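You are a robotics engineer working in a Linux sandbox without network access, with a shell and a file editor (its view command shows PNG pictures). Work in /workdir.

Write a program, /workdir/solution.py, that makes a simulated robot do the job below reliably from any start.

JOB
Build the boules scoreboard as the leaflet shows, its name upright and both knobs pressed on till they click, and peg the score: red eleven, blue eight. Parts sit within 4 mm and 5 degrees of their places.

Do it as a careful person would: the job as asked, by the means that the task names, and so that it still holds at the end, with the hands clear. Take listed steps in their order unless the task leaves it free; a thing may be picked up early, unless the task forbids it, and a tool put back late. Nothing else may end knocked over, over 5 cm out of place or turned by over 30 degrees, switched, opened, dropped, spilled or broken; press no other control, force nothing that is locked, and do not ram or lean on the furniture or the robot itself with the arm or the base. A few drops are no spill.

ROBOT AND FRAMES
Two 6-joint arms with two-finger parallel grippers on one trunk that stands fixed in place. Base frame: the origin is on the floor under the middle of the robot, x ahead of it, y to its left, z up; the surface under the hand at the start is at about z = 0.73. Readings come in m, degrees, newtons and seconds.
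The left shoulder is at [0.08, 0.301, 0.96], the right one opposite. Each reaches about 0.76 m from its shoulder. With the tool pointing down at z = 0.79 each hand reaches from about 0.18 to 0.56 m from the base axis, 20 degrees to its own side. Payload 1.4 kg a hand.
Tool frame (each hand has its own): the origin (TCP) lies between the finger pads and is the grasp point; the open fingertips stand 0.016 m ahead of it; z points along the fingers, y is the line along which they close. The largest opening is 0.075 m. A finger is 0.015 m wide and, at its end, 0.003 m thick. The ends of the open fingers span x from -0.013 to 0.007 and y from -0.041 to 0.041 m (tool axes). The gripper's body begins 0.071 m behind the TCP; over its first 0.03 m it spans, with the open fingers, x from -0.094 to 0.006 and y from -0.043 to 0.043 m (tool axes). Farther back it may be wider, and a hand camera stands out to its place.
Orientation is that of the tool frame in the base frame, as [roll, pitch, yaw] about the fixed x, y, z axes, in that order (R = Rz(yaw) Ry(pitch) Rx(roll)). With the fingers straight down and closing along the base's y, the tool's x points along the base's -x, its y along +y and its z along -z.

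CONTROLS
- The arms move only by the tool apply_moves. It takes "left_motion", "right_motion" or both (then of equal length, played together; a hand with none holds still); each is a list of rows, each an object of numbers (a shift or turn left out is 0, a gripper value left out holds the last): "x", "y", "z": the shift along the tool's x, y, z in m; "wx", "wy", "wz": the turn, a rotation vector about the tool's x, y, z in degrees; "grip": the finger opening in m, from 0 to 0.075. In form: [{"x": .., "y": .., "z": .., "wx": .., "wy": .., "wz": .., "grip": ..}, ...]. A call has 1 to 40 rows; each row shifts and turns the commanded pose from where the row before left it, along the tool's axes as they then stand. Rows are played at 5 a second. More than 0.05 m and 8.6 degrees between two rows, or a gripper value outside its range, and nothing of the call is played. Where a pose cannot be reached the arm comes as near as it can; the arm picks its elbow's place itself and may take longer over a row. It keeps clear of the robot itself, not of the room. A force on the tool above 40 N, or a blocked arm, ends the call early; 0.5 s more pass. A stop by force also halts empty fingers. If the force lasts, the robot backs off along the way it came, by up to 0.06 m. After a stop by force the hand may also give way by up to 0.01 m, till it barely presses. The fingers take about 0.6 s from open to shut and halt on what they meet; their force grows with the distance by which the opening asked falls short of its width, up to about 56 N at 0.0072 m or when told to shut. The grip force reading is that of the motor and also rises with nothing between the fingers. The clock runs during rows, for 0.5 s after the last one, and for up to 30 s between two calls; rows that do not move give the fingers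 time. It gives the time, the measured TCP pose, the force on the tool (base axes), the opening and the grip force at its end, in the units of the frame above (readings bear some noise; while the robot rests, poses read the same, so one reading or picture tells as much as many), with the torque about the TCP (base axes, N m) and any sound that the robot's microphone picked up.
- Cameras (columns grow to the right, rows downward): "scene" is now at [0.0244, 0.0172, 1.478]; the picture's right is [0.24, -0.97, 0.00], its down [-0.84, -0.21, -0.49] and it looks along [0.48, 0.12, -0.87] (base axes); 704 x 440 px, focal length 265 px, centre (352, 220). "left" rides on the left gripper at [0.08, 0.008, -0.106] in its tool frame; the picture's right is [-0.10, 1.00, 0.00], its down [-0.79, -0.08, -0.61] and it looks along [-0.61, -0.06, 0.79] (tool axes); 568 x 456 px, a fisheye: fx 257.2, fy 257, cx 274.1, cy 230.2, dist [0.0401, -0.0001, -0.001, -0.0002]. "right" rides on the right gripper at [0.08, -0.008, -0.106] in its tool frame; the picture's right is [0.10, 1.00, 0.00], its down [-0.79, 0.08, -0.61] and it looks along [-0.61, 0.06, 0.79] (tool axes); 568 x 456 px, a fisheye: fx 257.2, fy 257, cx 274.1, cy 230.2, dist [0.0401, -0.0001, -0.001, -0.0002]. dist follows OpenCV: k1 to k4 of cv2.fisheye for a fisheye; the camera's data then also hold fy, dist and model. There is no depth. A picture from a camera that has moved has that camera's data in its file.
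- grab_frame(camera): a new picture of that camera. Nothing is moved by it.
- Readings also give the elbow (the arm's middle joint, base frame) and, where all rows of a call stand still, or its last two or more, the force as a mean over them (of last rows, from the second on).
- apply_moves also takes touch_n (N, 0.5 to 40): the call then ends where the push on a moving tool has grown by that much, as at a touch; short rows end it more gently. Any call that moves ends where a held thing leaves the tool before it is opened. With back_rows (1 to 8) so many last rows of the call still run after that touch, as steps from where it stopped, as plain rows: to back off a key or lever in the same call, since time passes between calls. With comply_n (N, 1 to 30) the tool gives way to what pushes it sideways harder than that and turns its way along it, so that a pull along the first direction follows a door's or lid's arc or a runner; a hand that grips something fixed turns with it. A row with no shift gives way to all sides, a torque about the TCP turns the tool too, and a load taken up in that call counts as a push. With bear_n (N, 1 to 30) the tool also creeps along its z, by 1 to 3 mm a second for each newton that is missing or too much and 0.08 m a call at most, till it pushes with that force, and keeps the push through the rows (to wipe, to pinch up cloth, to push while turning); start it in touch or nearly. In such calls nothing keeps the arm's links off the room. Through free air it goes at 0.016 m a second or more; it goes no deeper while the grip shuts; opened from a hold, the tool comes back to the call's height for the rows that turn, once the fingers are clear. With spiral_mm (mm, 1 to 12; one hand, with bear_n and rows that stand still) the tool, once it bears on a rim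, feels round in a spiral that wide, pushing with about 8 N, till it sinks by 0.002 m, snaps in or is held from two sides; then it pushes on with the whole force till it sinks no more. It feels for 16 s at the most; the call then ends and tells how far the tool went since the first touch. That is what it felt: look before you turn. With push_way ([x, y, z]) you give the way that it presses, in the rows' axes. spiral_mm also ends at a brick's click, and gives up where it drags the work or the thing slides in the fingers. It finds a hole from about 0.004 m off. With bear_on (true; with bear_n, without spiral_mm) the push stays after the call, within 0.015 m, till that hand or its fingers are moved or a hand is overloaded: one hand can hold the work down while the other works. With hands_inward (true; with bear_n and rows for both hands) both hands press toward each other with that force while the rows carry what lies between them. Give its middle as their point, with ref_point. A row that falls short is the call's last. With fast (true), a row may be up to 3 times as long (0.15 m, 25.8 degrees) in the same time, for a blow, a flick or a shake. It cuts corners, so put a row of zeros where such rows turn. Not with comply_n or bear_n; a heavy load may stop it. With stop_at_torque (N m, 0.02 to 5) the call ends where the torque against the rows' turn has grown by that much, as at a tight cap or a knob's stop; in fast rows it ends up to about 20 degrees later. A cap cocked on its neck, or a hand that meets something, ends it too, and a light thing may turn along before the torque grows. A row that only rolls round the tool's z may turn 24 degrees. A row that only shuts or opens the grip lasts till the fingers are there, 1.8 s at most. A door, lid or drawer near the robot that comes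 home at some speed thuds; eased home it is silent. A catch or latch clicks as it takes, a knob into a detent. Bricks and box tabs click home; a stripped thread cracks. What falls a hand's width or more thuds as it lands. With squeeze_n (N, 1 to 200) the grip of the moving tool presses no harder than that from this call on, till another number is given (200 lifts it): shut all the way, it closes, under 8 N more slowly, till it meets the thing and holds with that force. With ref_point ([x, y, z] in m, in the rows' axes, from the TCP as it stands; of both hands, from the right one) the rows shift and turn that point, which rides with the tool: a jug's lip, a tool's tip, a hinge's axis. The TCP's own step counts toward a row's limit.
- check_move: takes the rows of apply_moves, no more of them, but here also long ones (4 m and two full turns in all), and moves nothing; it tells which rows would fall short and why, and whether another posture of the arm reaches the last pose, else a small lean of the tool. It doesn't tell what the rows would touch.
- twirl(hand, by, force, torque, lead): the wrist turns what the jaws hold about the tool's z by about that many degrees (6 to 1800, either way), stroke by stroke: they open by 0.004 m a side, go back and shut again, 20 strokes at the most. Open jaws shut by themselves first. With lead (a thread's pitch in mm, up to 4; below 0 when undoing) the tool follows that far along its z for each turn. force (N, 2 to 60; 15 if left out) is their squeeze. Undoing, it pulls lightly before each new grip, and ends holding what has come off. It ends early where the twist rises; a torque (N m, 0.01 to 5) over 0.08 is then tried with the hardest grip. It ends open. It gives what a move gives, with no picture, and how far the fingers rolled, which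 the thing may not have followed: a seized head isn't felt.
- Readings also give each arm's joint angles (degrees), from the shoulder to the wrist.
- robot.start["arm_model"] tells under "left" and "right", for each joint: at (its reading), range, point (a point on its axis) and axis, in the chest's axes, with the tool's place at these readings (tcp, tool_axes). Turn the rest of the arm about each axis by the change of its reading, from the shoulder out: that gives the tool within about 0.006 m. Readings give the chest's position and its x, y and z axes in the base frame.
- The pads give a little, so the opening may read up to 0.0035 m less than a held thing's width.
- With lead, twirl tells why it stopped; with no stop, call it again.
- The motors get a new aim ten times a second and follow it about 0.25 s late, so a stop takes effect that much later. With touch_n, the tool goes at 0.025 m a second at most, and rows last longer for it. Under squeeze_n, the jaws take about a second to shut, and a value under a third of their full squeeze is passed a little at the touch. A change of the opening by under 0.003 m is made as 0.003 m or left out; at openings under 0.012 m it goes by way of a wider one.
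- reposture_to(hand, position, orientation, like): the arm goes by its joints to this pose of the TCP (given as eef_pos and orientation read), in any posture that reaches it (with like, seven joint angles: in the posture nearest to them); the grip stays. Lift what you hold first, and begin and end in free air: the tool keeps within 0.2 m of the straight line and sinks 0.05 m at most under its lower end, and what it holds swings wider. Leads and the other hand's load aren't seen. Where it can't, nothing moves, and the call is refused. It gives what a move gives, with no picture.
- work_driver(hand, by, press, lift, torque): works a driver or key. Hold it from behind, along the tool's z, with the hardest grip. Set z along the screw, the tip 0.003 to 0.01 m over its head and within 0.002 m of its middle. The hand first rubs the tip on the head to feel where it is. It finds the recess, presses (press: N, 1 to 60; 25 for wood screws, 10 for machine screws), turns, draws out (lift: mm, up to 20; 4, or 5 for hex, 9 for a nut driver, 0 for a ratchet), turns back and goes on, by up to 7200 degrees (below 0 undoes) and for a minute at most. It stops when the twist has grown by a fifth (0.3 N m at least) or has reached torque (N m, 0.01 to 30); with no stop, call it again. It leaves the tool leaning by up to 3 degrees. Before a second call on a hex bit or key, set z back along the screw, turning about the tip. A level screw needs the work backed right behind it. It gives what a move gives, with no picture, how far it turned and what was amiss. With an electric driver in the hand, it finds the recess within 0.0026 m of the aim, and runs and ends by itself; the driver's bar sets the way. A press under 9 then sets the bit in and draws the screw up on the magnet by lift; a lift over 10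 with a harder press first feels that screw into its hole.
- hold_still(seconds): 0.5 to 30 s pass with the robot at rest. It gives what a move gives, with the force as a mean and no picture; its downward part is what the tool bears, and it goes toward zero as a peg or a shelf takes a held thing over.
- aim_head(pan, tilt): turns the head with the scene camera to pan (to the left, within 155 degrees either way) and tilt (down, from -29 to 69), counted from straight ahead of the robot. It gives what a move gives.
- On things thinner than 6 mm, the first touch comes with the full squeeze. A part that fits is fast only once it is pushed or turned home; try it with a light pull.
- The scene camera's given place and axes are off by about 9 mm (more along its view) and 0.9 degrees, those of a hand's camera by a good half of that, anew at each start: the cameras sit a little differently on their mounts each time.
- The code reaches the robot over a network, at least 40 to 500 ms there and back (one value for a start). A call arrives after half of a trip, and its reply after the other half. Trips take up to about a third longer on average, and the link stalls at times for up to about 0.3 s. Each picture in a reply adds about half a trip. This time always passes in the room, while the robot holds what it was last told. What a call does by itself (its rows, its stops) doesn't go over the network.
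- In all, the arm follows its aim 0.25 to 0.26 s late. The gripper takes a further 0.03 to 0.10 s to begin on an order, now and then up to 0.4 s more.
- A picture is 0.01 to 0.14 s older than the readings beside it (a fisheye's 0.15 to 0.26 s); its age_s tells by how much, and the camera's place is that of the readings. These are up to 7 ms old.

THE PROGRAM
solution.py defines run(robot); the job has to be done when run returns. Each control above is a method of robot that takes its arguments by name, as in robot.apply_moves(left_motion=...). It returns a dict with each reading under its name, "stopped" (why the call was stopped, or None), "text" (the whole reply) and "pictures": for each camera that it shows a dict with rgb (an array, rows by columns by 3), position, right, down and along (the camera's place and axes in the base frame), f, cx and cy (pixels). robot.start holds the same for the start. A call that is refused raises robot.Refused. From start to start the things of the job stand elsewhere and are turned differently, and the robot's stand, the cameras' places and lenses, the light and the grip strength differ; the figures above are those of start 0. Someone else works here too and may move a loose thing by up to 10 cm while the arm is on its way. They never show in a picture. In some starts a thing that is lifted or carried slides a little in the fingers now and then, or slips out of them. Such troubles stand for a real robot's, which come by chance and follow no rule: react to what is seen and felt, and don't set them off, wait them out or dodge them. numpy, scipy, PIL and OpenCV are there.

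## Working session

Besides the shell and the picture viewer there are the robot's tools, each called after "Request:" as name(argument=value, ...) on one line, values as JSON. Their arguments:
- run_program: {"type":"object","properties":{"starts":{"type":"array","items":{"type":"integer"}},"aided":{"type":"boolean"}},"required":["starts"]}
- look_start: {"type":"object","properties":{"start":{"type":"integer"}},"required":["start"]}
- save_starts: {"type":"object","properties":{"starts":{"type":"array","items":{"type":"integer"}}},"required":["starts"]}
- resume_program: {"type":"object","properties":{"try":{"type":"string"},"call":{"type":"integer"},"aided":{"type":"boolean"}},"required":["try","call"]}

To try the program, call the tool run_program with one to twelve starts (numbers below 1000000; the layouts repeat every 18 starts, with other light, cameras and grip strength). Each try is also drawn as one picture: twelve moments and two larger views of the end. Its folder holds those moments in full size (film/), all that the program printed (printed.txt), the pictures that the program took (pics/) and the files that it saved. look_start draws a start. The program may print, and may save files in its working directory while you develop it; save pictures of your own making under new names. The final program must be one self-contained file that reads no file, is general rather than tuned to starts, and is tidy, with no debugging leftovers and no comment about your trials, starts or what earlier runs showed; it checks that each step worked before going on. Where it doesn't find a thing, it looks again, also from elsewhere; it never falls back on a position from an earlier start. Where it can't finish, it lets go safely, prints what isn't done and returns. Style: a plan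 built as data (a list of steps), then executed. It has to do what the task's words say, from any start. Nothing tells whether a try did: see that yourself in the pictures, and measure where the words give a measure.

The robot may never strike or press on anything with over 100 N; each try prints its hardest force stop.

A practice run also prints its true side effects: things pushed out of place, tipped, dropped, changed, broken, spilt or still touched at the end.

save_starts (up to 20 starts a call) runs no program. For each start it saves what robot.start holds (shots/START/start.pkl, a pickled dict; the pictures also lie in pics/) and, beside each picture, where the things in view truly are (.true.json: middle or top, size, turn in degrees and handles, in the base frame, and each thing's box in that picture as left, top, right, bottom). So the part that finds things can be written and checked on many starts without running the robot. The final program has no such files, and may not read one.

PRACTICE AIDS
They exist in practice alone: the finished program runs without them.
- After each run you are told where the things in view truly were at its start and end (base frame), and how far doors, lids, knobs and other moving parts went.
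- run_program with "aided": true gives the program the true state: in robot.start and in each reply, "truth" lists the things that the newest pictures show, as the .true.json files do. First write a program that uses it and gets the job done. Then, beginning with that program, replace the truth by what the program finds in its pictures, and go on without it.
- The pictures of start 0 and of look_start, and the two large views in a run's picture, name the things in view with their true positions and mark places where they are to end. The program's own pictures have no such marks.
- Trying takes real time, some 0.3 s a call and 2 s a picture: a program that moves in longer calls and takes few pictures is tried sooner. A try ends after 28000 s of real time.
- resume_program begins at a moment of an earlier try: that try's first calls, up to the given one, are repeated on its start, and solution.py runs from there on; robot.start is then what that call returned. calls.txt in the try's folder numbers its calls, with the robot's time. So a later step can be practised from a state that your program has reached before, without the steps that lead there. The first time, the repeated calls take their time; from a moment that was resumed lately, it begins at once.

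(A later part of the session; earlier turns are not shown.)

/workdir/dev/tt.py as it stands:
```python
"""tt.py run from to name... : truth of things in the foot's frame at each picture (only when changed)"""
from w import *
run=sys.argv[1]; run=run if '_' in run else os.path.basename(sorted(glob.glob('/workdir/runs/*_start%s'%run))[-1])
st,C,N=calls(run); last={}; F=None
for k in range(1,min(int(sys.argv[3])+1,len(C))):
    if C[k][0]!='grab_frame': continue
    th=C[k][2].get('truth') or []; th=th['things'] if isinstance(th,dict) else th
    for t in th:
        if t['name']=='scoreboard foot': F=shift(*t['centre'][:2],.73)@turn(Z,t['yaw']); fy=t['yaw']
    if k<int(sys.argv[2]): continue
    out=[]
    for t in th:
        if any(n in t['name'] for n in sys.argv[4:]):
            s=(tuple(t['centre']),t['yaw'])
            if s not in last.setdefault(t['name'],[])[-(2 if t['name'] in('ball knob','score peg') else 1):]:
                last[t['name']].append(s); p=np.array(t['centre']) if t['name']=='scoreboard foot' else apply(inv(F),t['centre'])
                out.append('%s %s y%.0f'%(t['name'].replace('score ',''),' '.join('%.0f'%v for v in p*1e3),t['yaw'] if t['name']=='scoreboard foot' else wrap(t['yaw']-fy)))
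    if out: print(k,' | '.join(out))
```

Request:
run_program(starts=[126,127,128,129,130,131,133,135,137,138,140,143], aided=true)

```text
start 126: the program ran to its end; ended at 1769 s after 1076 calls; force stops 0; side effects: none; picture: runs/023_start126/film.png
truly, at the start (base frame, m): scoreboard foot middle [0.452, 0.267, 0.745], turned 91.0 degrees; red score post middle [0.372, 0.524, 0.739], turned -99.0 degrees; score peg middle [0.278, 0.112, 0.737], turned -126.0 degrees; blue score post middle [0.426, 0.436, 0.739], turned -96.0 degrees; score peg middle [0.31, -0.054, 0.737], turned -114.0 degrees; slate middle [0.571, 0.006, 0.816], turned -54.0 degrees; chalk stick middle [0.622, -0.064, 0.766], turned -54.0 degrees; jack ball middle [0.654, -0.108, 0.767], turned -54.0 degrees; name bar middle [0.305, 0.24, 0.742], turned -72.0 degrees; ball knob middle [0.431, 0.071, 0.747], turned 139.0 degrees; ball knob middle [0.357, 0.089, 0.747], turned 139.0 degrees; scoreboard leaflet middle [0.672, 0.378, 0.863], turned -86.0 degrees
truly, at the end (base frame, m): scoreboard foot middle [0.362, 0.222, 0.745], turned -9.0 degrees; red score post middle [0.304, 0.253, 0.846], turned -9.0 degrees; score peg middle [0.418, 0.225, 0.856], turned -9.0 degrees; blue score post middle [0.427, 0.234, 0.846], turned -9.0 degrees; score peg middle [0.309, 0.241, 0.877], turned -11.0 degrees; slate middle [0.366, 0.243, 0.836], turned -8.0 degrees; chalk stick middle [0.382, 0.192, 0.767], turned -23.0 degrees; jack ball middle [0.334, 0.2, 0.771], turned -6.0 degrees; name bar middle [0.365, 0.243, 0.933], turned -9.0 degrees; ball knob middle [0.43, 0.234, 0.962], turned 170.0 degrees; ball knob middle [0.301, 0.253, 0.962], turned 159.0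 degrees
The board is built and the score is pegged.

start 127: the program ran to its end; ended at 2029 s after 1055 calls; force stops 0; side effects: none; picture: runs/023_start127/film.png
truly, at the start (base frame, m): scoreboard foot middle [0.491, 0.198, 0.745], turned 176.0 degrees; red score post middle [0.492, 0.458, 0.739], turned -90.0 degrees; score peg middle [0.33, -0.094, 0.737], turned -55.0 degrees; blue score post middle [0.426, 0.358, 0.739], turned -97.0 degrees; score peg middle [0.403, -0.03, 0.737], turned -103.0 degrees; slate middle [0.489, 0.002, 0.816], turned -71.0 degrees; chalk stick middle [0.517, -0.08, 0.766], turned -71.0 degrees; jack ball middle [0.534, -0.131, 0.767], turned -71.0 degrees; name bar middle [0.316, 0.121, 0.742], turned 101.0 degrees; ball knob middle [0.446, 0.099, 0.747], turned 117.0 degrees; ball knob middle [0.463, -0.2, 0.747], turned 147.0 degrees; slate holder middle [0.506, -0.05, 0.743], turned -71.0 degrees
truly, at the end (base frame, m): scoreboard foot middle [0.499, 0.276, 0.745], turned -130.0 degrees; red score post middle [0.556, 0.309, 0.846], turned -130.0 degrees; score peg middle [0.473, 0.227, 0.856], turned -127.0 degrees; blue score post middle [0.476, 0.215, 0.846], turned -130.0 degrees; score peg middle [0.543, 0.311, 0.876], turned -129.0 degrees; slate middle [0.515, 0.261, 0.836], turned 50.0 degrees; chalk stick middle [0.463, 0.274, 0.767], turned -41.0 degrees; jack ball middle [0.495, 0.312, 0.771], turned -57.0 degrees; name bar middle [0.516, 0.262, 0.933], turned -130.0 degrees; ball knob middle [0.474, 0.213, 0.962], turned 123.0 degrees; ball knob middle [0.558, 0.312, 0.962], turned -152.0 degrees
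peg red 11: the first peg isn't home
peg blue 8: the second peg isn't home
The board is built and the score is pegged.

start 128: the program ran to its end; ended at 1724 s after 1034 calls; force stops 0; side effects: none; picture: runs/023_start128/film.png
truly, at the start (base frame, m): scoreboard foot middle [0.412, 0.149, 0.745], turned -94.0 degrees; red score post middle [0.504, 0.474, 0.739], turned -101.0 degrees; score peg middle [0.328, -0.08, 0.737], turned -84.0 degrees; blue score post middle [0.36, 0.351, 0.739], turned -110.0 degrees; score peg middle [0.393, -0.162, 0.737], turned -110.0 degrees; slate middle [0.489, -0.061, 0.816], turned -88.0 degrees; chalk stick middle [0.492, -0.148, 0.766], turned -88.0 degrees; jack ball middle [0.493, -0.202, 0.767], turned -88.0 degrees; name bar middle [0.282, 0.174, 0.742], turned 108.0 degrees; ball knob middle [0.532, 0.06, 0.747], turned -18.0 degrees; ball knob middle [0.421, -0.028, 0.747], turned -78.0 degrees; slate holder middle [0.491, -0.116, 0.743], turned -88.0 degrees; scoreboard leaflet middle [0.715, 0.088, 0.863], turned -94.0 degrees
truly, at the end (base frame, m): scoreboard foot middle [0.461, 0.199, 0.745], turned -147.0 degrees; red score post middle [0.525, 0.215, 0.846], turned -147.0 degrees; score peg middle [0.422, 0.159, 0.856], turned -143.0 degrees; blue score post middle [0.421, 0.147, 0.846], turned -147.0 degrees; score peg middle [0.513, 0.22, 0.877], turned -147.0 degrees; slate middle [0.472, 0.18, 0.836], turned 34.0 degrees; chalk stick middle [0.426, 0.207, 0.767], turned -72.0 degrees; jack ball middle [0.467, 0.235, 0.771], turned -104.0 degrees; name bar middle [0.473, 0.181, 0.933], turned -146.0 degrees; ball knob middle [0.419, 0.145, 0.962], turned -44.0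 degrees; ball knob middle [0.527, 0.217, 0.962], turned -44.0 degrees
peg red 11: the first peg isn't home
peg blue 8: the second peg isn't home
The board is built and the score is pegged.

start 129: the program ran to its end; ended at 1820 s after 1101 calls; force stops 0; side effects: none; picture: runs/023_start129/film.png
truly, at the start (base frame, m): scoreboard foot middle [0.574, 0.059, 0.745], turned 41.0 degrees; red score post middle [0.461, 0.385, 0.739], turned -86.0 degrees; score peg middle [0.516, -0.09, 0.737], turned -116.0 degrees; blue score post middle [0.523, 0.3, 0.739], turned -92.0 degrees; score peg middle [0.372, -0.087, 0.737], turned -54.0 degrees; slate middle [0.644, -0.141, 0.816], turned -60.0 degrees; chalk stick middle [0.687, -0.217, 0.766], turned -60.0 degrees; jack ball middle [0.713, -0.264, 0.767], turned -60.0 degrees; name bar middle [0.386, 0.153, 0.742], turned -113.0 degrees; ball knob middle [0.521, -0.309, 0.747], turned 171.0 degrees; ball knob middle [0.509, -0.202, 0.747], turned 39.0 degrees
truly, at the end (base frame, m): scoreboard foot middle [0.434, 0.022, 0.745], turned -61.0 degrees; red score post middle [0.423, 0.087, 0.846], turned -61.0 degrees; score peg middle [0.417, 0.076, 0.877], turned -60.0 degrees; blue score post middle [0.483, -0.022, 0.846], turned -61.0 degrees; score peg middle [0.471, -0.021, 0.855], turned -59.0 degrees; slate middle [0.453, 0.032, 0.836], turned -61.0 degrees; chalk stick middle [0.423, -0.012, 0.767], turned -31.0 degrees; jack ball middle [0.399, 0.031, 0.771], turned -17.0 degrees; name bar middle [0.453, 0.033, 0.933], turned -60.0 degrees; ball knob middle [0.422, 0.089, 0.962], turned -152.0 degrees; ball knob middle [0.485, -0.024, 0.962], turned 62.0 degrees
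stand the blue post on the right: stopped in row 10 (left hand): the held thing left the tool; the commanded pose is now the measured one
stand the blue post on the right: the blue post slipped out
put the name bar on, upright: stopped in row 14 (left hand): the held thing left the tool; the commanded pose is now the measured one
put the name bar on, upright: the name bar slipped out
The board is built and the score is pegged.

start 130: the program ran to its end; ended at 1819 s after 978 calls; force stops 0; side effects: none; picture: runs/023_start130/film.png
truly, at the start (base frame, m): scoreboard foot middle [0.422, 0.125, 0.745], turned -103.0 degrees; red score post middle [0.483, 0.415, 0.739], turned -116.0 degrees; score peg middle [0.354, -0.039, 0.737], turned -106.0 degrees; blue score post middle [0.438, 0.293, 0.739], turned -86.0 degrees; score peg middle [0.242, -0.122, 0.737], turned -69.0 degrees; slate middle [0.495, -0.077, 0.816], turned -87.0 degrees; chalk stick middle [0.5, -0.164, 0.766], turned -87.0 degrees; jack ball middle [0.503, -0.217, 0.767], turned -87.0 degrees; name bar middle [0.242, 0.002, 0.742], turned 49.0 degrees; ball knob middle [0.365, -0.235, 0.747], turned 69.0 degrees; ball knob middle [0.206, -0.192, 0.747], turned 73.0 degrees; slate holder middle [0.498, -0.132, 0.743], turned -87.0 degrees; scoreboard leaflet middle [0.671, 0.075, 0.863], turned -87.0 degrees
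truly, at the end (base frame, m): scoreboard foot middle [0.409, 0.077, 0.745], turned -150.0 degrees; red score post middle [0.474, 0.088, 0.846], turned -150.0 degrees; score peg middle [0.462, 0.094, 0.876], turned -145.0 degrees; blue score post middle [0.367, 0.027, 0.846], turned -150.0 degrees; score peg middle [0.368, 0.039, 0.856], turned -148.0 degrees; slate middle [0.421, 0.058, 0.836], turned -150.0 degrees; chalk stick middle [0.375, 0.087, 0.767], turned -104.0 degrees; jack ball middle [0.418, 0.112, 0.771], turned -109.0 degrees; name bar middle [0.421, 0.058, 0.933], turned 30.0 degrees; ball knob middle [0.477, 0.09, 0.962], turned 83.0 degrees; ball knob middle [0.364, 0.025, 0.962], turned 117.0 degrees
The board is built and the score is pegged.

start 131: the program ran to its end; ended at 1378 s after 905 calls; force stops 0; side effects: none; picture: runs/023_start131/film.png
truly, at the start (base frame, m): scoreboard foot middle [0.416, 0.458, 0.745], turned -42.0 degrees; red score post middle [0.125, 0.656, 0.739], turned -71.0 degrees; score peg middle [0.41, 0.17, 0.737], turned -16.0 degrees; blue score post middle [0.201, 0.553, 0.739], turned -54.0 degrees; score peg middle [0.418, 0.098, 0.737], turned -10.0 degrees; slate middle [0.559, 0.304, 0.816], turned -45.0 degrees; chalk stick middle [0.62, 0.242, 0.766], turned -45.0 degrees; jack ball middle [0.658, 0.204, 0.767], turned -45.0 degrees; name bar middle [0.348, 0.295, 0.742], turned -66.0 degrees; ball knob middle [0.456, 0.226, 0.747], turned 141.0 degrees; ball knob middle [0.656, 0.482, 0.747], turned -155.0 degrees; slate holder middle [0.598, 0.265, 0.743], turned -45.0 degrees; scoreboard leaflet middle [0.458, 0.701, 0.863], turned -46.0 degrees
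truly, at the end (base frame, m): scoreboard foot middle [0.338, 0.439, 0.745], turned -1.0 degrees; red score post middle [0.277, 0.463, 0.846], turned -1.0 degrees; score peg middle [0.393, 0.45, 0.855], turned -1.0 degrees; blue score post middle [0.4, 0.46, 0.846], turned -1.0 degrees; score peg middle [0.283, 0.452, 0.877], turned -1.0 degrees; slate middle [0.337, 0.461, 0.836], turned -1.0 degrees; chalk stick middle [0.363, 0.413, 0.767], turned 14.0 degrees; jack ball middle [0.312, 0.414, 0.771], turned -161.0 degrees; name bar middle [0.339, 0.462, 0.933], turned -1.0 degrees; ball knob middle [0.403, 0.46, 0.962], turned 175.0 degrees; ball knob middle [0.274, 0.463, 0.962], turned -139.0 degrees; scoreboard leaflet middle [0.458, 0.701, 0.863], turned -46.0 degrees
peg blue 8: the second peg isn't home
The board is built and the score is pegged.

start 133: the program ran to its end; ended at 1663 s after 877 calls; force stops 0; side effects: none; picture: runs/023_start133/film.png
truly, at the start (base frame, m): scoreboard foot middle [0.534, 0.159, 0.745], turned -64.0 degrees; red score post middle [0.455, 0.409, 0.739], turned -88.0 degrees; score peg middle [0.448, -0.032, 0.737], turned -99.0 degrees; blue score post middle [0.535, 0.328, 0.739], turned -86.0 degrees; score peg middle [0.439, -0.075, 0.737], turned -70.0 degrees; slate middle [0.672, -0.098, 0.816], turned -114.0 degrees; chalk stick middle [0.637, -0.177, 0.766], turned -114.0 degrees; jack ball middle [0.615, -0.227, 0.767], turned -114.0 degrees; name bar middle [0.368, 0.112, 0.742], turned -78.0 degrees; ball knob middle [0.432, -0.209, 0.747], turned -107.0 degrees; ball knob middle [0.481, -0.201, 0.747], turned -7.0 degrees
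truly, at the end (base frame, m): scoreboard foot middle [0.483, -0.02, 0.745], turned -110.0 degrees; red score post middle [0.525, 0.031, 0.846], turned -110.0 degrees; score peg middle [0.475, -0.075, 0.855], turned -100.0 degrees; blue score post middle [0.483, -0.085, 0.846], turned -110.0 degrees; score peg middle [0.512, 0.028, 0.876], turned -108.0 degrees; slate middle [0.504, -0.027, 0.836], turned -110.0 degrees; chalk stick middle [0.45, -0.034, 0.767], turned -95.0 degrees; jack ball middle [0.467, 0.013, 0.771], turned 46.0 degrees; name bar middle [0.505, -0.027, 0.933], turned -110.0 degrees; ball knob middle [0.526, 0.034, 0.962], turned -36.0 degrees; ball knob middle [0.482, -0.088, 0.962], turned 5.0 degrees
The board is built and the score is pegged.

start 135: the program ran to its end; ended at 1535 s after 876 calls; force stops 0; side effects: none; picture: runs/023_start135/film.png
truly, at the start (base frame, m): scoreboard foot middle [0.382, 0.001, 0.745], turned -91.0 degrees; red score post middle [0.387, 0.334, 0.739], turned -95.0 degrees; score peg middle [0.261, -0.171, 0.737], turned -89.0 degrees; blue score post middle [0.334, 0.249, 0.739], turned -86.0 degrees; score peg middle [0.255, -0.212, 0.737], turned -88.0 degrees; slate middle [0.547, -0.216, 0.816], turned -119.0 degrees; chalk stick middle [0.505, -0.292, 0.766], turned -119.0 degrees; jack ball middle [0.479, -0.339, 0.767], turned -119.0 degrees; name bar middle [0.43, 0.18, 0.742], turned 174.0 degrees; ball knob middle [0.239, -0.119, 0.747], turned -152.0 degrees; ball knob middle [0.32, -0.188, 0.747], turned 132.0 degrees; slate holder middle [0.52, -0.264, 0.743], turned -119.0 degrees; scoreboard leaflet middle [0.667, 0.203, 0.863], turned -88.0 degrees
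truly, at the end (base frame, m): scoreboard foot middle [0.424, -0.051, 0.745], turned -140.0 degrees; red score post middle [0.485, -0.029, 0.846], turned -140.0 degrees; score peg middle [0.388, -0.095, 0.855], turned -51.0 degrees; blue score post middle [0.39, -0.108, 0.846], turned -141.0 degrees; score peg middle [0.473, -0.025, 0.877], turned -127.0 degrees; slate middle [0.436, -0.069, 0.836], turned -141.0 degrees; chalk stick middle [0.388, -0.046, 0.767], turned -157.0 degrees; jack ball middle [0.426, -0.015, 0.771], turned 33.0 degrees; name bar middle [0.438, -0.068, 0.933], turned -140.0 degrees; ball knob middle [0.488, -0.027, 0.962], turned 132.0 degrees; ball knob middle [0.388, -0.109, 0.962], turned 130.0 degrees
The board is built and the score is pegged.

start 137: the program ran to its end; ended at 2103 s after 1212 calls; force stops 0; side effects: none; picture: runs/023_start137/film.png
truly, at the start (base frame, m): scoreboard foot middle [0.537, 0.209, 0.745], turned -111.0 degrees; red score post middle [0.44, 0.488, 0.739], turned -99.0 degrees; score peg middle [0.357, 0.066, 0.737], turned -121.0 degrees; blue score post middle [0.444, 0.389, 0.739], turned -84.0 degrees; score peg middle [0.387, -0.111, 0.737], turned -61.0 degrees; slate middle [0.557, -0.043, 0.816], turned -101.0 degrees; chalk stick middle [0.539, -0.128, 0.766], turned -101.0 degrees; jack ball middle [0.528, -0.181, 0.767], turned -101.0 degrees; name bar middle [0.408, 0.067, 0.742], turned 91.0 degrees; ball knob middle [0.691, 0.012, 0.747], turned -165.0 degrees; ball knob middle [0.386, 0.216, 0.747], turned 154.0 degrees; slate holder middle [0.546, -0.097, 0.743], turned -101.0 degrees
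truly, at the end (base frame, m): scoreboard foot middle [0.429, -0.036, 0.745], turned -100.0 degrees; red score post middle [0.462, 0.022, 0.846], turned -100.0 degrees; score peg middle [0.45, 0.017, 0.876], turned -104.0 degrees; blue score post middle [0.44, -0.1, 0.846], turned -100.0 degrees; score peg middle [0.431, -0.092, 0.856], turned -96.0 degrees; slate middle [0.45, -0.04, 0.836], turned -100.0 degrees; chalk stick middle [0.399, -0.056, 0.767], turned -129.0 degrees; jack ball middle [0.408, -0.006, 0.771], turned -40.0 degrees; name bar middle [0.451, -0.04, 0.933], turned 80.0 degrees; ball knob middle [0.439, -0.103, 0.962], turned -171.0 degrees; ball knob middle [0.462, 0.025, 0.962], turned 127.0 degrees
make room for the board: no grip moves the second knob
press the left knob on till it clicks: no clear way
press the left knob on till it clicks: something stops the fingers before the first knob
press the right knob on till it clicks: missed the second knob
stand the chalk in its hole: the chalk isn't home
stand the chalk in its hole: the chalk isn't home
The board is built and the score is pegged.

start 138: the program ran to its end; ended at 2082 s after 1129 calls; force stops 0; side effects: none; picture: runs/023_start138/film.png
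truly, at the start (base frame, m): scoreboard foot middle [0.426, 0.209, 0.745], turned -70.0 degrees; red score post middle [0.367, 0.489, 0.739], turned -79.0 degrees; score peg middle [0.268, 0.044, 0.737], turned -104.0 degrees; blue score post middle [0.4, 0.384, 0.739], turned -91.0 degrees; score peg middle [0.336, -0.093, 0.737], turned -64.0 degrees; slate middle [0.52, -0.077, 0.816], turned -83.0 degrees; chalk stick middle [0.53, -0.163, 0.766], turned -83.0 degrees; jack ball middle [0.537, -0.217, 0.767], turned -83.0 degrees; name bar middle [0.264, 0.173, 0.742], turned 89.0 degrees; ball knob middle [0.393, -0.029, 0.747], turned 151.0 degrees; ball knob middle [0.399, -0.126, 0.747], turned 101.0 degrees; scoreboard leaflet middle [0.685, 0.287, 0.863], turned -78.0 degrees; slate holder middle [0.526, -0.131, 0.743], turned -83.0 degrees
truly, at the end (base frame, m): scoreboard foot middle [0.452, 0.128, 0.745], turned -121.0 degrees; red score post middle [0.503, 0.169, 0.846], turned -121.0 degrees; score peg middle [0.433, 0.074, 0.855], turned -119.0 degrees; blue score post middle [0.438, 0.063, 0.846], turned -122.0 degrees; score peg middle [0.49, 0.168, 0.877], turned -120.0 degrees; slate middle [0.471, 0.117, 0.836], turned -121.0 degrees; chalk stick middle [0.416, 0.12, 0.767], turned -76.0 degrees; jack ball middle [0.443, 0.163, 0.771], turned 8.0 degrees; name bar middle [0.471, 0.117, 0.933], turned 59.0 degrees; ball knob middle [0.504, 0.172, 0.962], turned -145.0 degrees; ball knob middle [0.437, 0.061, 0.962], turned 114.0 degrees
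slide the slate between the posts: no grip takes the slate to its place
slide the slate between the posts: no grip takes the slate to its place
slide the slate between the posts: no grip takes the slate to its place
The board is built and the score is pegged.

start 140: the program ran to its end; ended at 2308 s after 1131 calls; force stops 0; side effects: score holder tipped; picture: runs/023_start140/film.png
truly, at the start (base frame, m): scoreboard foot middle [0.609, 0.259, 0.745], turned -72.0 degrees; red score post middle [0.491, 0.568, 0.739], turned -74.0 degrees; score peg middle [0.405, 0.008, 0.737], turned -118.0 degrees; blue score post middle [0.481, 0.448, 0.739], turned -86.0 degrees; score peg middle [0.386, -0.075, 0.737], turned -70.0 degrees; slate middle [0.497, 0.005, 0.816], turned -87.0 degrees; chalk stick middle [0.501, -0.082, 0.766], turned -87.0 degrees; jack ball middle [0.504, -0.135, 0.767], turned -87.0 degrees; name bar middle [0.414, 0.167, 0.742], turned -94.0 degrees; ball knob middle [0.36, 0.22, 0.747], turned 156.0 degrees; ball knob middle [0.489, 0.261, 0.747], turned -169.0 degrees; slate holder middle [0.5, -0.05, 0.743], turned -87.0 degrees
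truly, at the end (base frame, m): scoreboard foot middle [0.524, 0.503, 0.745], turned -94.0 degrees; red score post middle [0.55, 0.563, 0.846], turned -94.0 degrees; score peg middle [0.539, 0.557, 0.876], turned -92.0 degrees; blue score post middle [0.542, 0.439, 0.846], turned -94.0 degrees; score peg middle [0.532, 0.448, 0.855], turned -87.0 degrees; slate middle [0.546, 0.502, 0.836], turned 87.0 degrees; chalk stick middle [0.496, 0.479, 0.767], turned -4.0 degrees; jack ball middle [0.5, 0.529, 0.771], turned -9.0 degrees; name bar middle [0.546, 0.501, 0.933], turned 87.0 degrees; ball knob middle [0.542, 0.436, 0.962], turned -165.0 degrees; ball knob middle [0.551, 0.566, 0.962], turned -97.0 degrees; slate holder middle [0.379, 0.471, 0.75], turned 37.0 degrees
make room for the board: no grip moves the red post
lay the jack on its ring: the jack isn't home
peg blue 8: the second peg isn't home
peg blue 8: the second peg isn't home
The board is built and the score is pegged.

start 143: the program ran to its end; ended at 1620 s after 959 calls; force stops 0; side effects: none; picture: runs/023_start143/film.png
truly, at the start (base frame, m): scoreboard foot middle [0.494, 0.115, 0.745], turned 101.0 degrees; red score post middle [0.402, 0.391, 0.739], turned -71.0 degrees; score peg middle [0.323, -0.134, 0.737], turned -117.0 degrees; blue score post middle [0.414, 0.286, 0.739], turned -94.0 degrees; score peg middle [0.251, -0.202, 0.737], turned -118.0 degrees; slate middle [0.482, -0.173, 0.816], turned -99.0 degrees; chalk stick middle [0.468, -0.259, 0.766], turned -99.0 degrees; jack ball middle [0.459, -0.313, 0.767], turned -99.0 degrees; name bar middle [0.376, 0.008, 0.742], turned -83.0 degrees; ball knob middle [0.581, -0.154, 0.747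], turned -10.0 degrees; ball knob middle [0.253, -0.035, 0.747], turned -105.0 degrees; slate holder middle [0.473, -0.228, 0.743], turned -99.0 degrees
truly, at the end (base frame, m): scoreboard foot middle [0.414, 0.027, 0.745], turned -140.0 degrees; red score post middle [0.476, 0.05, 0.846], turned -140.0 degrees; score peg middle [0.379, -0.018, 0.856], turned -138.0 degrees; blue score post middle [0.38, -0.03, 0.846], turned -140.0 degrees; score peg middle [0.463, 0.053, 0.877], turned -138.0 degrees; slate middle [0.429, 0.011, 0.836], turned -140.0 degrees; chalk stick middle [0.378, 0.03, 0.767], turned -95.0 degrees; jack ball middle [0.416, 0.063, 0.771], turned 44.0 degrees; name bar middle [0.428, 0.01, 0.933], turned -140.0 degrees; ball knob middle [0.378, -0.032, 0.962], turned 19.0 degrees; ball knob middle [0.478, 0.052, 0.962], turned -79.0 degrees
peg red 11: the first peg isn't home
The board is built and the score is pegged.
```

```bash
cd /workdir/dev; diff -rq ../src /tmp/src_023; k=$(grep -n "take slate" ../runs/023_start140/trace.txt | head -1 | awk '{print $2}'); echo $k; W=200 ./f 140 $k $((k+110)) slat,hold,chal,jack | head -60; python tt.py 140 $k $((k+300)) slate chalk jack | head -20
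```

```text
329
329 look left,right hold 80 blue post off [0.09 -0.41 0.59] rot [-0.08 0.01 -0.19]
329 take slate left grip [-22 0 155] z[-0.77 0 -0.64]
336 fingers 22.0 -> 22.4 force 0
340 look left hold 90 slat 89 jack 49 chal 80
342 se2 [-2.8 1.8 -0.2] deg 0.30
344 look left hold 91 slat 92 jack 52 chal 83
348 se4 [0.2 0.7 0.4] deg 0.25
350 gl [0.4 0.9 1.8] deg 0.2
352 gl [1.1 -0.5 0.2] deg 0.6
353 fingers 0.0 -> 5.7 force 56
355 gl [-0.5 -0.7 -5.3] deg 0.2
357 look left hold 87 slat 86 jack 68 chal 82
357 insert slate short 0 strength 25
361 observe right
368 look left,right slat 85/89 slate off [2.35 0.11 181.44] rot [0.22 -0.59 0.47]
372 se4 [-0.5 1.2 -0.1] deg 0.42
375 look left,right slat 80/89 slate off [-0.65 -0.11 175.28] rot [0.35 0.3 0.33]
381 se6 [-1.1 -0.3 5.4] deg 0.26
383 gl [-0.5 -0.3 3.3] deg 0.2 tip [0.1 0 166.3] rot [0.2 0.1 -0]
383 enter slate short 0 strength 24
385 stir 0.4N r2 tip [0.2 -1.1 166.5] rot [-0.3 0 0.3]
387 stir 0.6N r3 tip [-0.8 -0.9 166.8] rot [-0.3 0.1 0.2]
389 stir 0.7N r4 tip [0.5 -2.5 166.3] rot [-0.3 -0.1 0.5]
392 look left,right slat 75/67 slate off [-0.24 -2.66 166.06] rot [-0.51 0.02 0.33]
394 stir 0.9N r5 tip [2.6 0.3 165.9] rot [-0.2 -0.3 -0]
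394 withdraw slate short 0 strength 24
396 gl [-2.4 -0.3 1] deg 0.0 tip [3.2 -2 178.8] rot [-0.2 -0.3 -0]
396 observe right
401 look left,right slat 85/77 slate off [-4.12 -1.29 175.65] rot [-0.03 2.75 -0.01]
403 se2 [-1 1 2.9] deg 0.38
406 look left,right slat 90/73 slate off [-0.75 -2.2 177.41] rot [0.06 0.31 0.08]
412 se6 [1.8 -0.1 3.9] deg 0.36
414 gl [0.6 0.5 -2.7] deg 0.4 tip [-0.3 -0.3 160.3] rot [-0.3 -0.1 -0.2]
414 enter slate short 0 strength 25
416 gl [1.7 1.1 -3.5] deg 0.4 tip [-1 0.5 147.4] rot [-0.4 -0.1 0]
418 gl [2.1 1.3 -3.5] deg 0.5 tip [-1.1 0.5 124] rot [-0.5 -0.2 -0]
420 gl [3.5 1.1 -1.7] deg 0.5 tip [-0.9 2 102.4] rot [-0.5 -0.3 0.1]
422 gl [3.5 1.7 -1.4] deg 0.9 tip [-1.4 0.9 81.2] rot [-0.8 -0.4 -0.1]
424 gl [3.4 1.3 -2.5] deg 0.7 tip [-0.9 1.4 58.8] rot [-0.6 -0.3 -0.1]
426 gl [2.9 1.9 -0.3] deg 0.5 tip [-1.8 1.1 38.6] rot [-0.5 -0.2 -0.1]
428 gl [2.6 0.9 7.2] deg 0.3 tip [-1.3 1.4 25.8] rot [-0.3 0 -0.1]
430 gl [2.7 2.9 0] deg 0.6 tip [-3.3 0.5 5.9] rot [-0.6 0 -0.2]
432 gl [3.3 1.8 4.5] deg 0.6 tip [-2.3 1.3 1.6] rot [-0.6 0 -0.3]
434 gl [3.2 1.8 3.6] deg 0.5 tip [-2.3 1.4 0.6] rot [-0.5 0 -0.2]
436 stir 1.7N r0 tip [-2 -0.6 -0.3] rot [-0.7 -0.1 -0.2]
439 look left,right slate off [-3.35 -2.64 -0.17] rot [-0.43 -0.1 -1.39]
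329 slate 513 131 86 y13 | chalk stick 598 150 36 y13 | jack ball 650 162 37 y13 | slate holder 567 144 13 y13
357 slate 513 130 110 y13
367 slate 0 22 287 y-179
374 slate -1 21 281 y-179
391 slate -3 21 269 y-179
400 slate -1 20 281 y-180
405 slate -1 19 283 y-179
438 slate -0 23 106 y-180
446 slate 0 22 106 y-180
```

View /workdir/runs/023_start140/film.png

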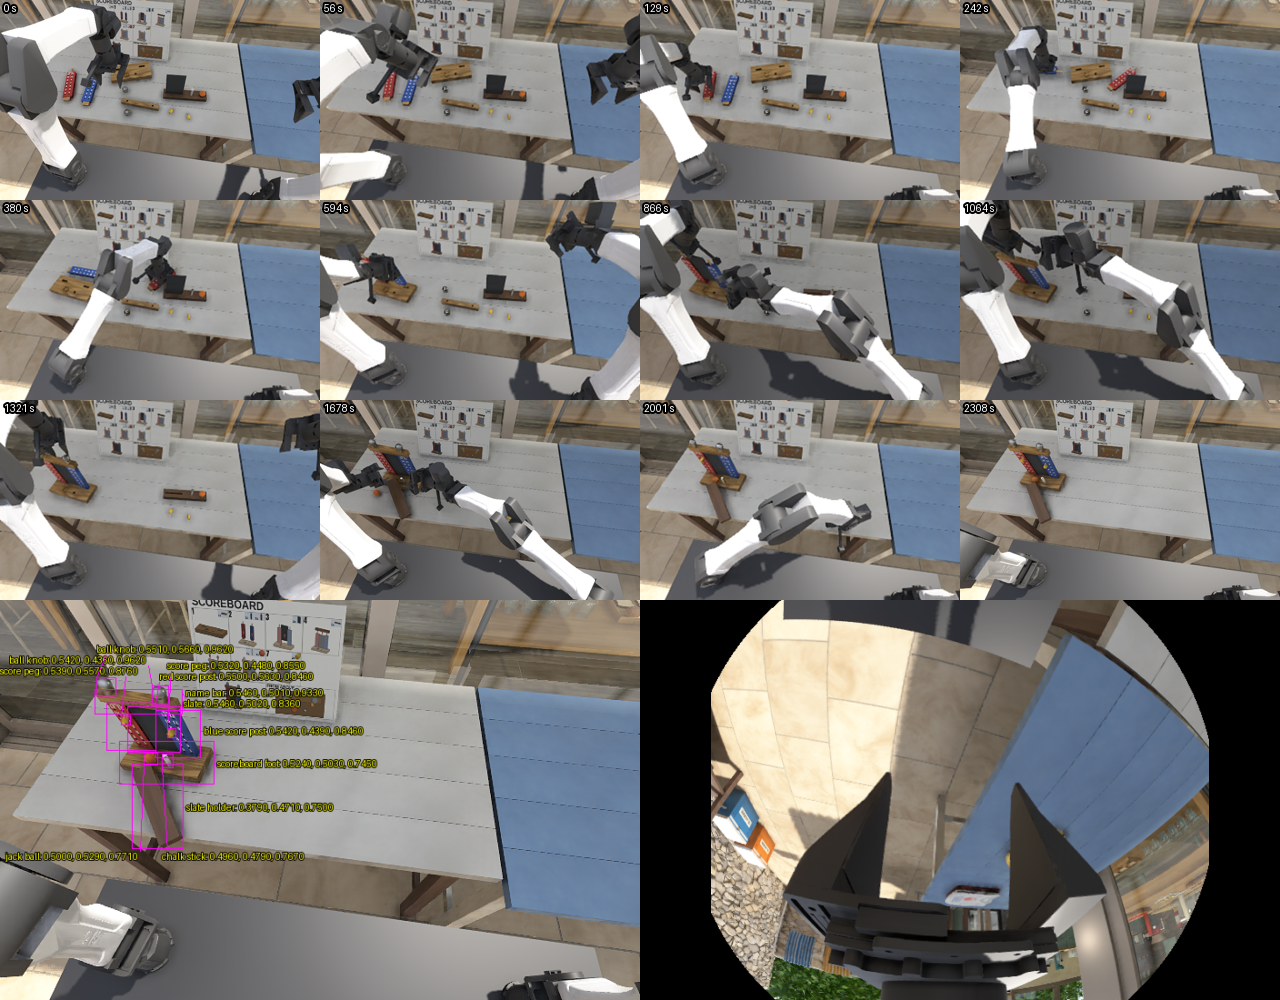

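```bash
cd /workdir; ls runs | tail -15; grep -n "jack" runs/023_start140/trace.txt | cut -c1-220 | head -40
```

```text
021_start99
022_start4
022_start9
023_start126
023_start127
023_start128
023_start129
023_start130
023_start131
023_start133
023_start135
023_start137
023_start138
023_start140
023_start143
13:  17   37   67   look left,right foot 81/81 rpos 80/60 bpos 79/69 hold 95 nbar 88 slat 81 leaf 90/44 jack 82 chal 70 fkno 80/87 skno 93 fpeg 76 speg 75
14:  24   50   88   look left,right foot 82/82 rpos 81/65 bpos 88/69 hold 93/91 nbar 84/89 slat 91/81 leaf 78/65 jack 68/77 chal 55/57 fkno 80/82 skno 69/85 fpeg 82/83 speg 76/81
27:  39  107  524   look left,right,scene foot 89 bpos 92/81 hold 93 nbar 88 slat 90 leaf 77 jack 82 chal 70 fkno 87 skno 78 fpeg 76 speg 70
45:  67  168  600      look left foot 69 rpos 88 hold 93 nbar 47 slat 92 leaf 82 jack 58 chal 79 fpeg 75 speg 63 red post off [ 161.28 -137.73   15.44] rot [-81.68  44.58 -43.75]
55:  84  191  633      look left foot 70 rpos 85 hold 93 nbar 59 slat 94 leaf 83 jack 61 chal 88 fpeg 75 speg 71
111: 179  361  841     look left rpos 85 hold 94 nbar 60 slat 94 leaf 79 jack 60 chal 78 fpeg 76 speg 71
113: 183  368  848     look left rpos 82 hold 96 nbar 58 slat 94 leaf 62 jack 69 chal 80 fpeg 74 speg 67
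121: 200  393  876     look left rpos 87 hold 96 nbar 48 slat 93 leaf 77 jack 55 chal 72 fpeg 68 speg 68 
123: 204  406  900     look left foot 74 rpos 88 bpos 66 hold 84 nbar 94 slat 88 jack 66 chal 61 skno 83 fpeg 87 
130: 215  422  923     look left foot 69 rpos 82 bpos 69 hold 85 nbar 96 slat 91 jack 74 chal 68 skno 81 fpeg 89
196: 340  680 1210     look left hold 90 slat 89 jack 49 chal 80 fpeg 70 speg 75
198: 344  688 1216     look left hold 91 slat 92 jack 52 chal 83 fpeg 61 speg 64
204: 357  708 1232     look left hold 87 slat 86 jack 68 chal 82 speg 70 
320: 591 1200 1745     look left foot 39 bpos 93 hold 88 leaf 74 jack 76 chal 58 skno 82 fpeg 83 speg 79
322: 595 1207 1751     look left foot 56 bpos 89 hold 89 leaf 80 jack 78 chal 53 skno 82 fpeg 80 speg 79
329: 608 1224 1763     look left foot 52 bpos 88 hold 92 leaf 80 jack 80 chal 54 skno 94 fpeg 85 speg 78 
357: 661 1342 1895     look left hold 89 leaf 85 jack 74 chal 60 speg 76
359: 665 1350 1901     look left hold 93 leaf 86 jack 79 chal 56 speg 79
365: 680 1376 1917     look left hold 95 leaf 86 jack 77 
385: 718 1454 2018  place jack
386: 718 1454 2018   bring jack False
387: 718 1454 2018    take jack left grip [0. 0. 8.] z[ 0.  0. -1.]
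389: 723 1469 2028     look left hold 91 leaf 87 jack 76
391: 727 1477 2033     look left hold 96 jack 73
401: 748 1509 2058     look left hold 2 jack 50 
402: 748 1509 2058    insert jack short 0 strength 14
404: 757 1538 2094     look left,right foot 51 rpos 93 bpos 54 jack 77 chal 9 jack off [-4.09 -8.53 32.52] rot [ -1.95 -11.39 -18.31]
406: 766 1557 2132     look left,right foot 42 rpos 87 bpos 72 jack 77 chal 9 jack off [-4.24 -8.43 30.75] rot [ -1.18 -12.05 -18.18]
409: 774 1581 2182     enter jack short 0 strength 14
410: 774 1581 2182     withdraw jack short 0 strength 14
423: 795 1624 2292     verify jack
425: 798 1625 2303      look left,right foot 53 rpos 92 bpos 90 jack 9 chal 33! jack off [ 0.  0. -0.] rot [-0. -0. -0.]
426: 798 1625 2303      spot jack False
427: 798 1625 2303      observe left   thing=jack
429: 805 1644 2330      look left,right foot 48 rpos 89 bpos 89 hold 1 nbar 90 leaf 79 jack 5 chal 72 fkno 85 jack off [ 0.  0. -0.] rot [ 0.  0. -0.]
430: 805 1644 2330      spot jack False
431: 805 1644 2330      observe right   thing=jack
433: 808 1648 2334      look left,right foot 48 rpos 89 bpos 87 hold 2 nbar 90 slat 51 leaf 78 jack 4 chal 72 fkno 84 jack off [ 0.  0. -0.] rot [ 0.  0. -0.]
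434: 808 1648 2334      spot jack False
435: 808 1648 2334      lose jack
```

```bash
cd /workdir; cat runs/023_start140/printed.txt | cut -c1-200 | head -60; wc -l src/*.py
```

```text
make room for the board: no grip moves the red post
lay the jack on its ring: the jack isn't home
peg blue 8: the second peg isn't home
peg blue 8: the second peg isn't home
The board is built and the score is pegged.
   222 src/a_geometry.py
   320 src/b_shapes.py
   121 src/c_picture.py
   278 src/d_world.py
   402 src/e_arms.py
   243 src/f_paths.py
   291 src/g_grips.py
   538 src/h_job.py
    65 src/i_plan.py
  2480 total
```

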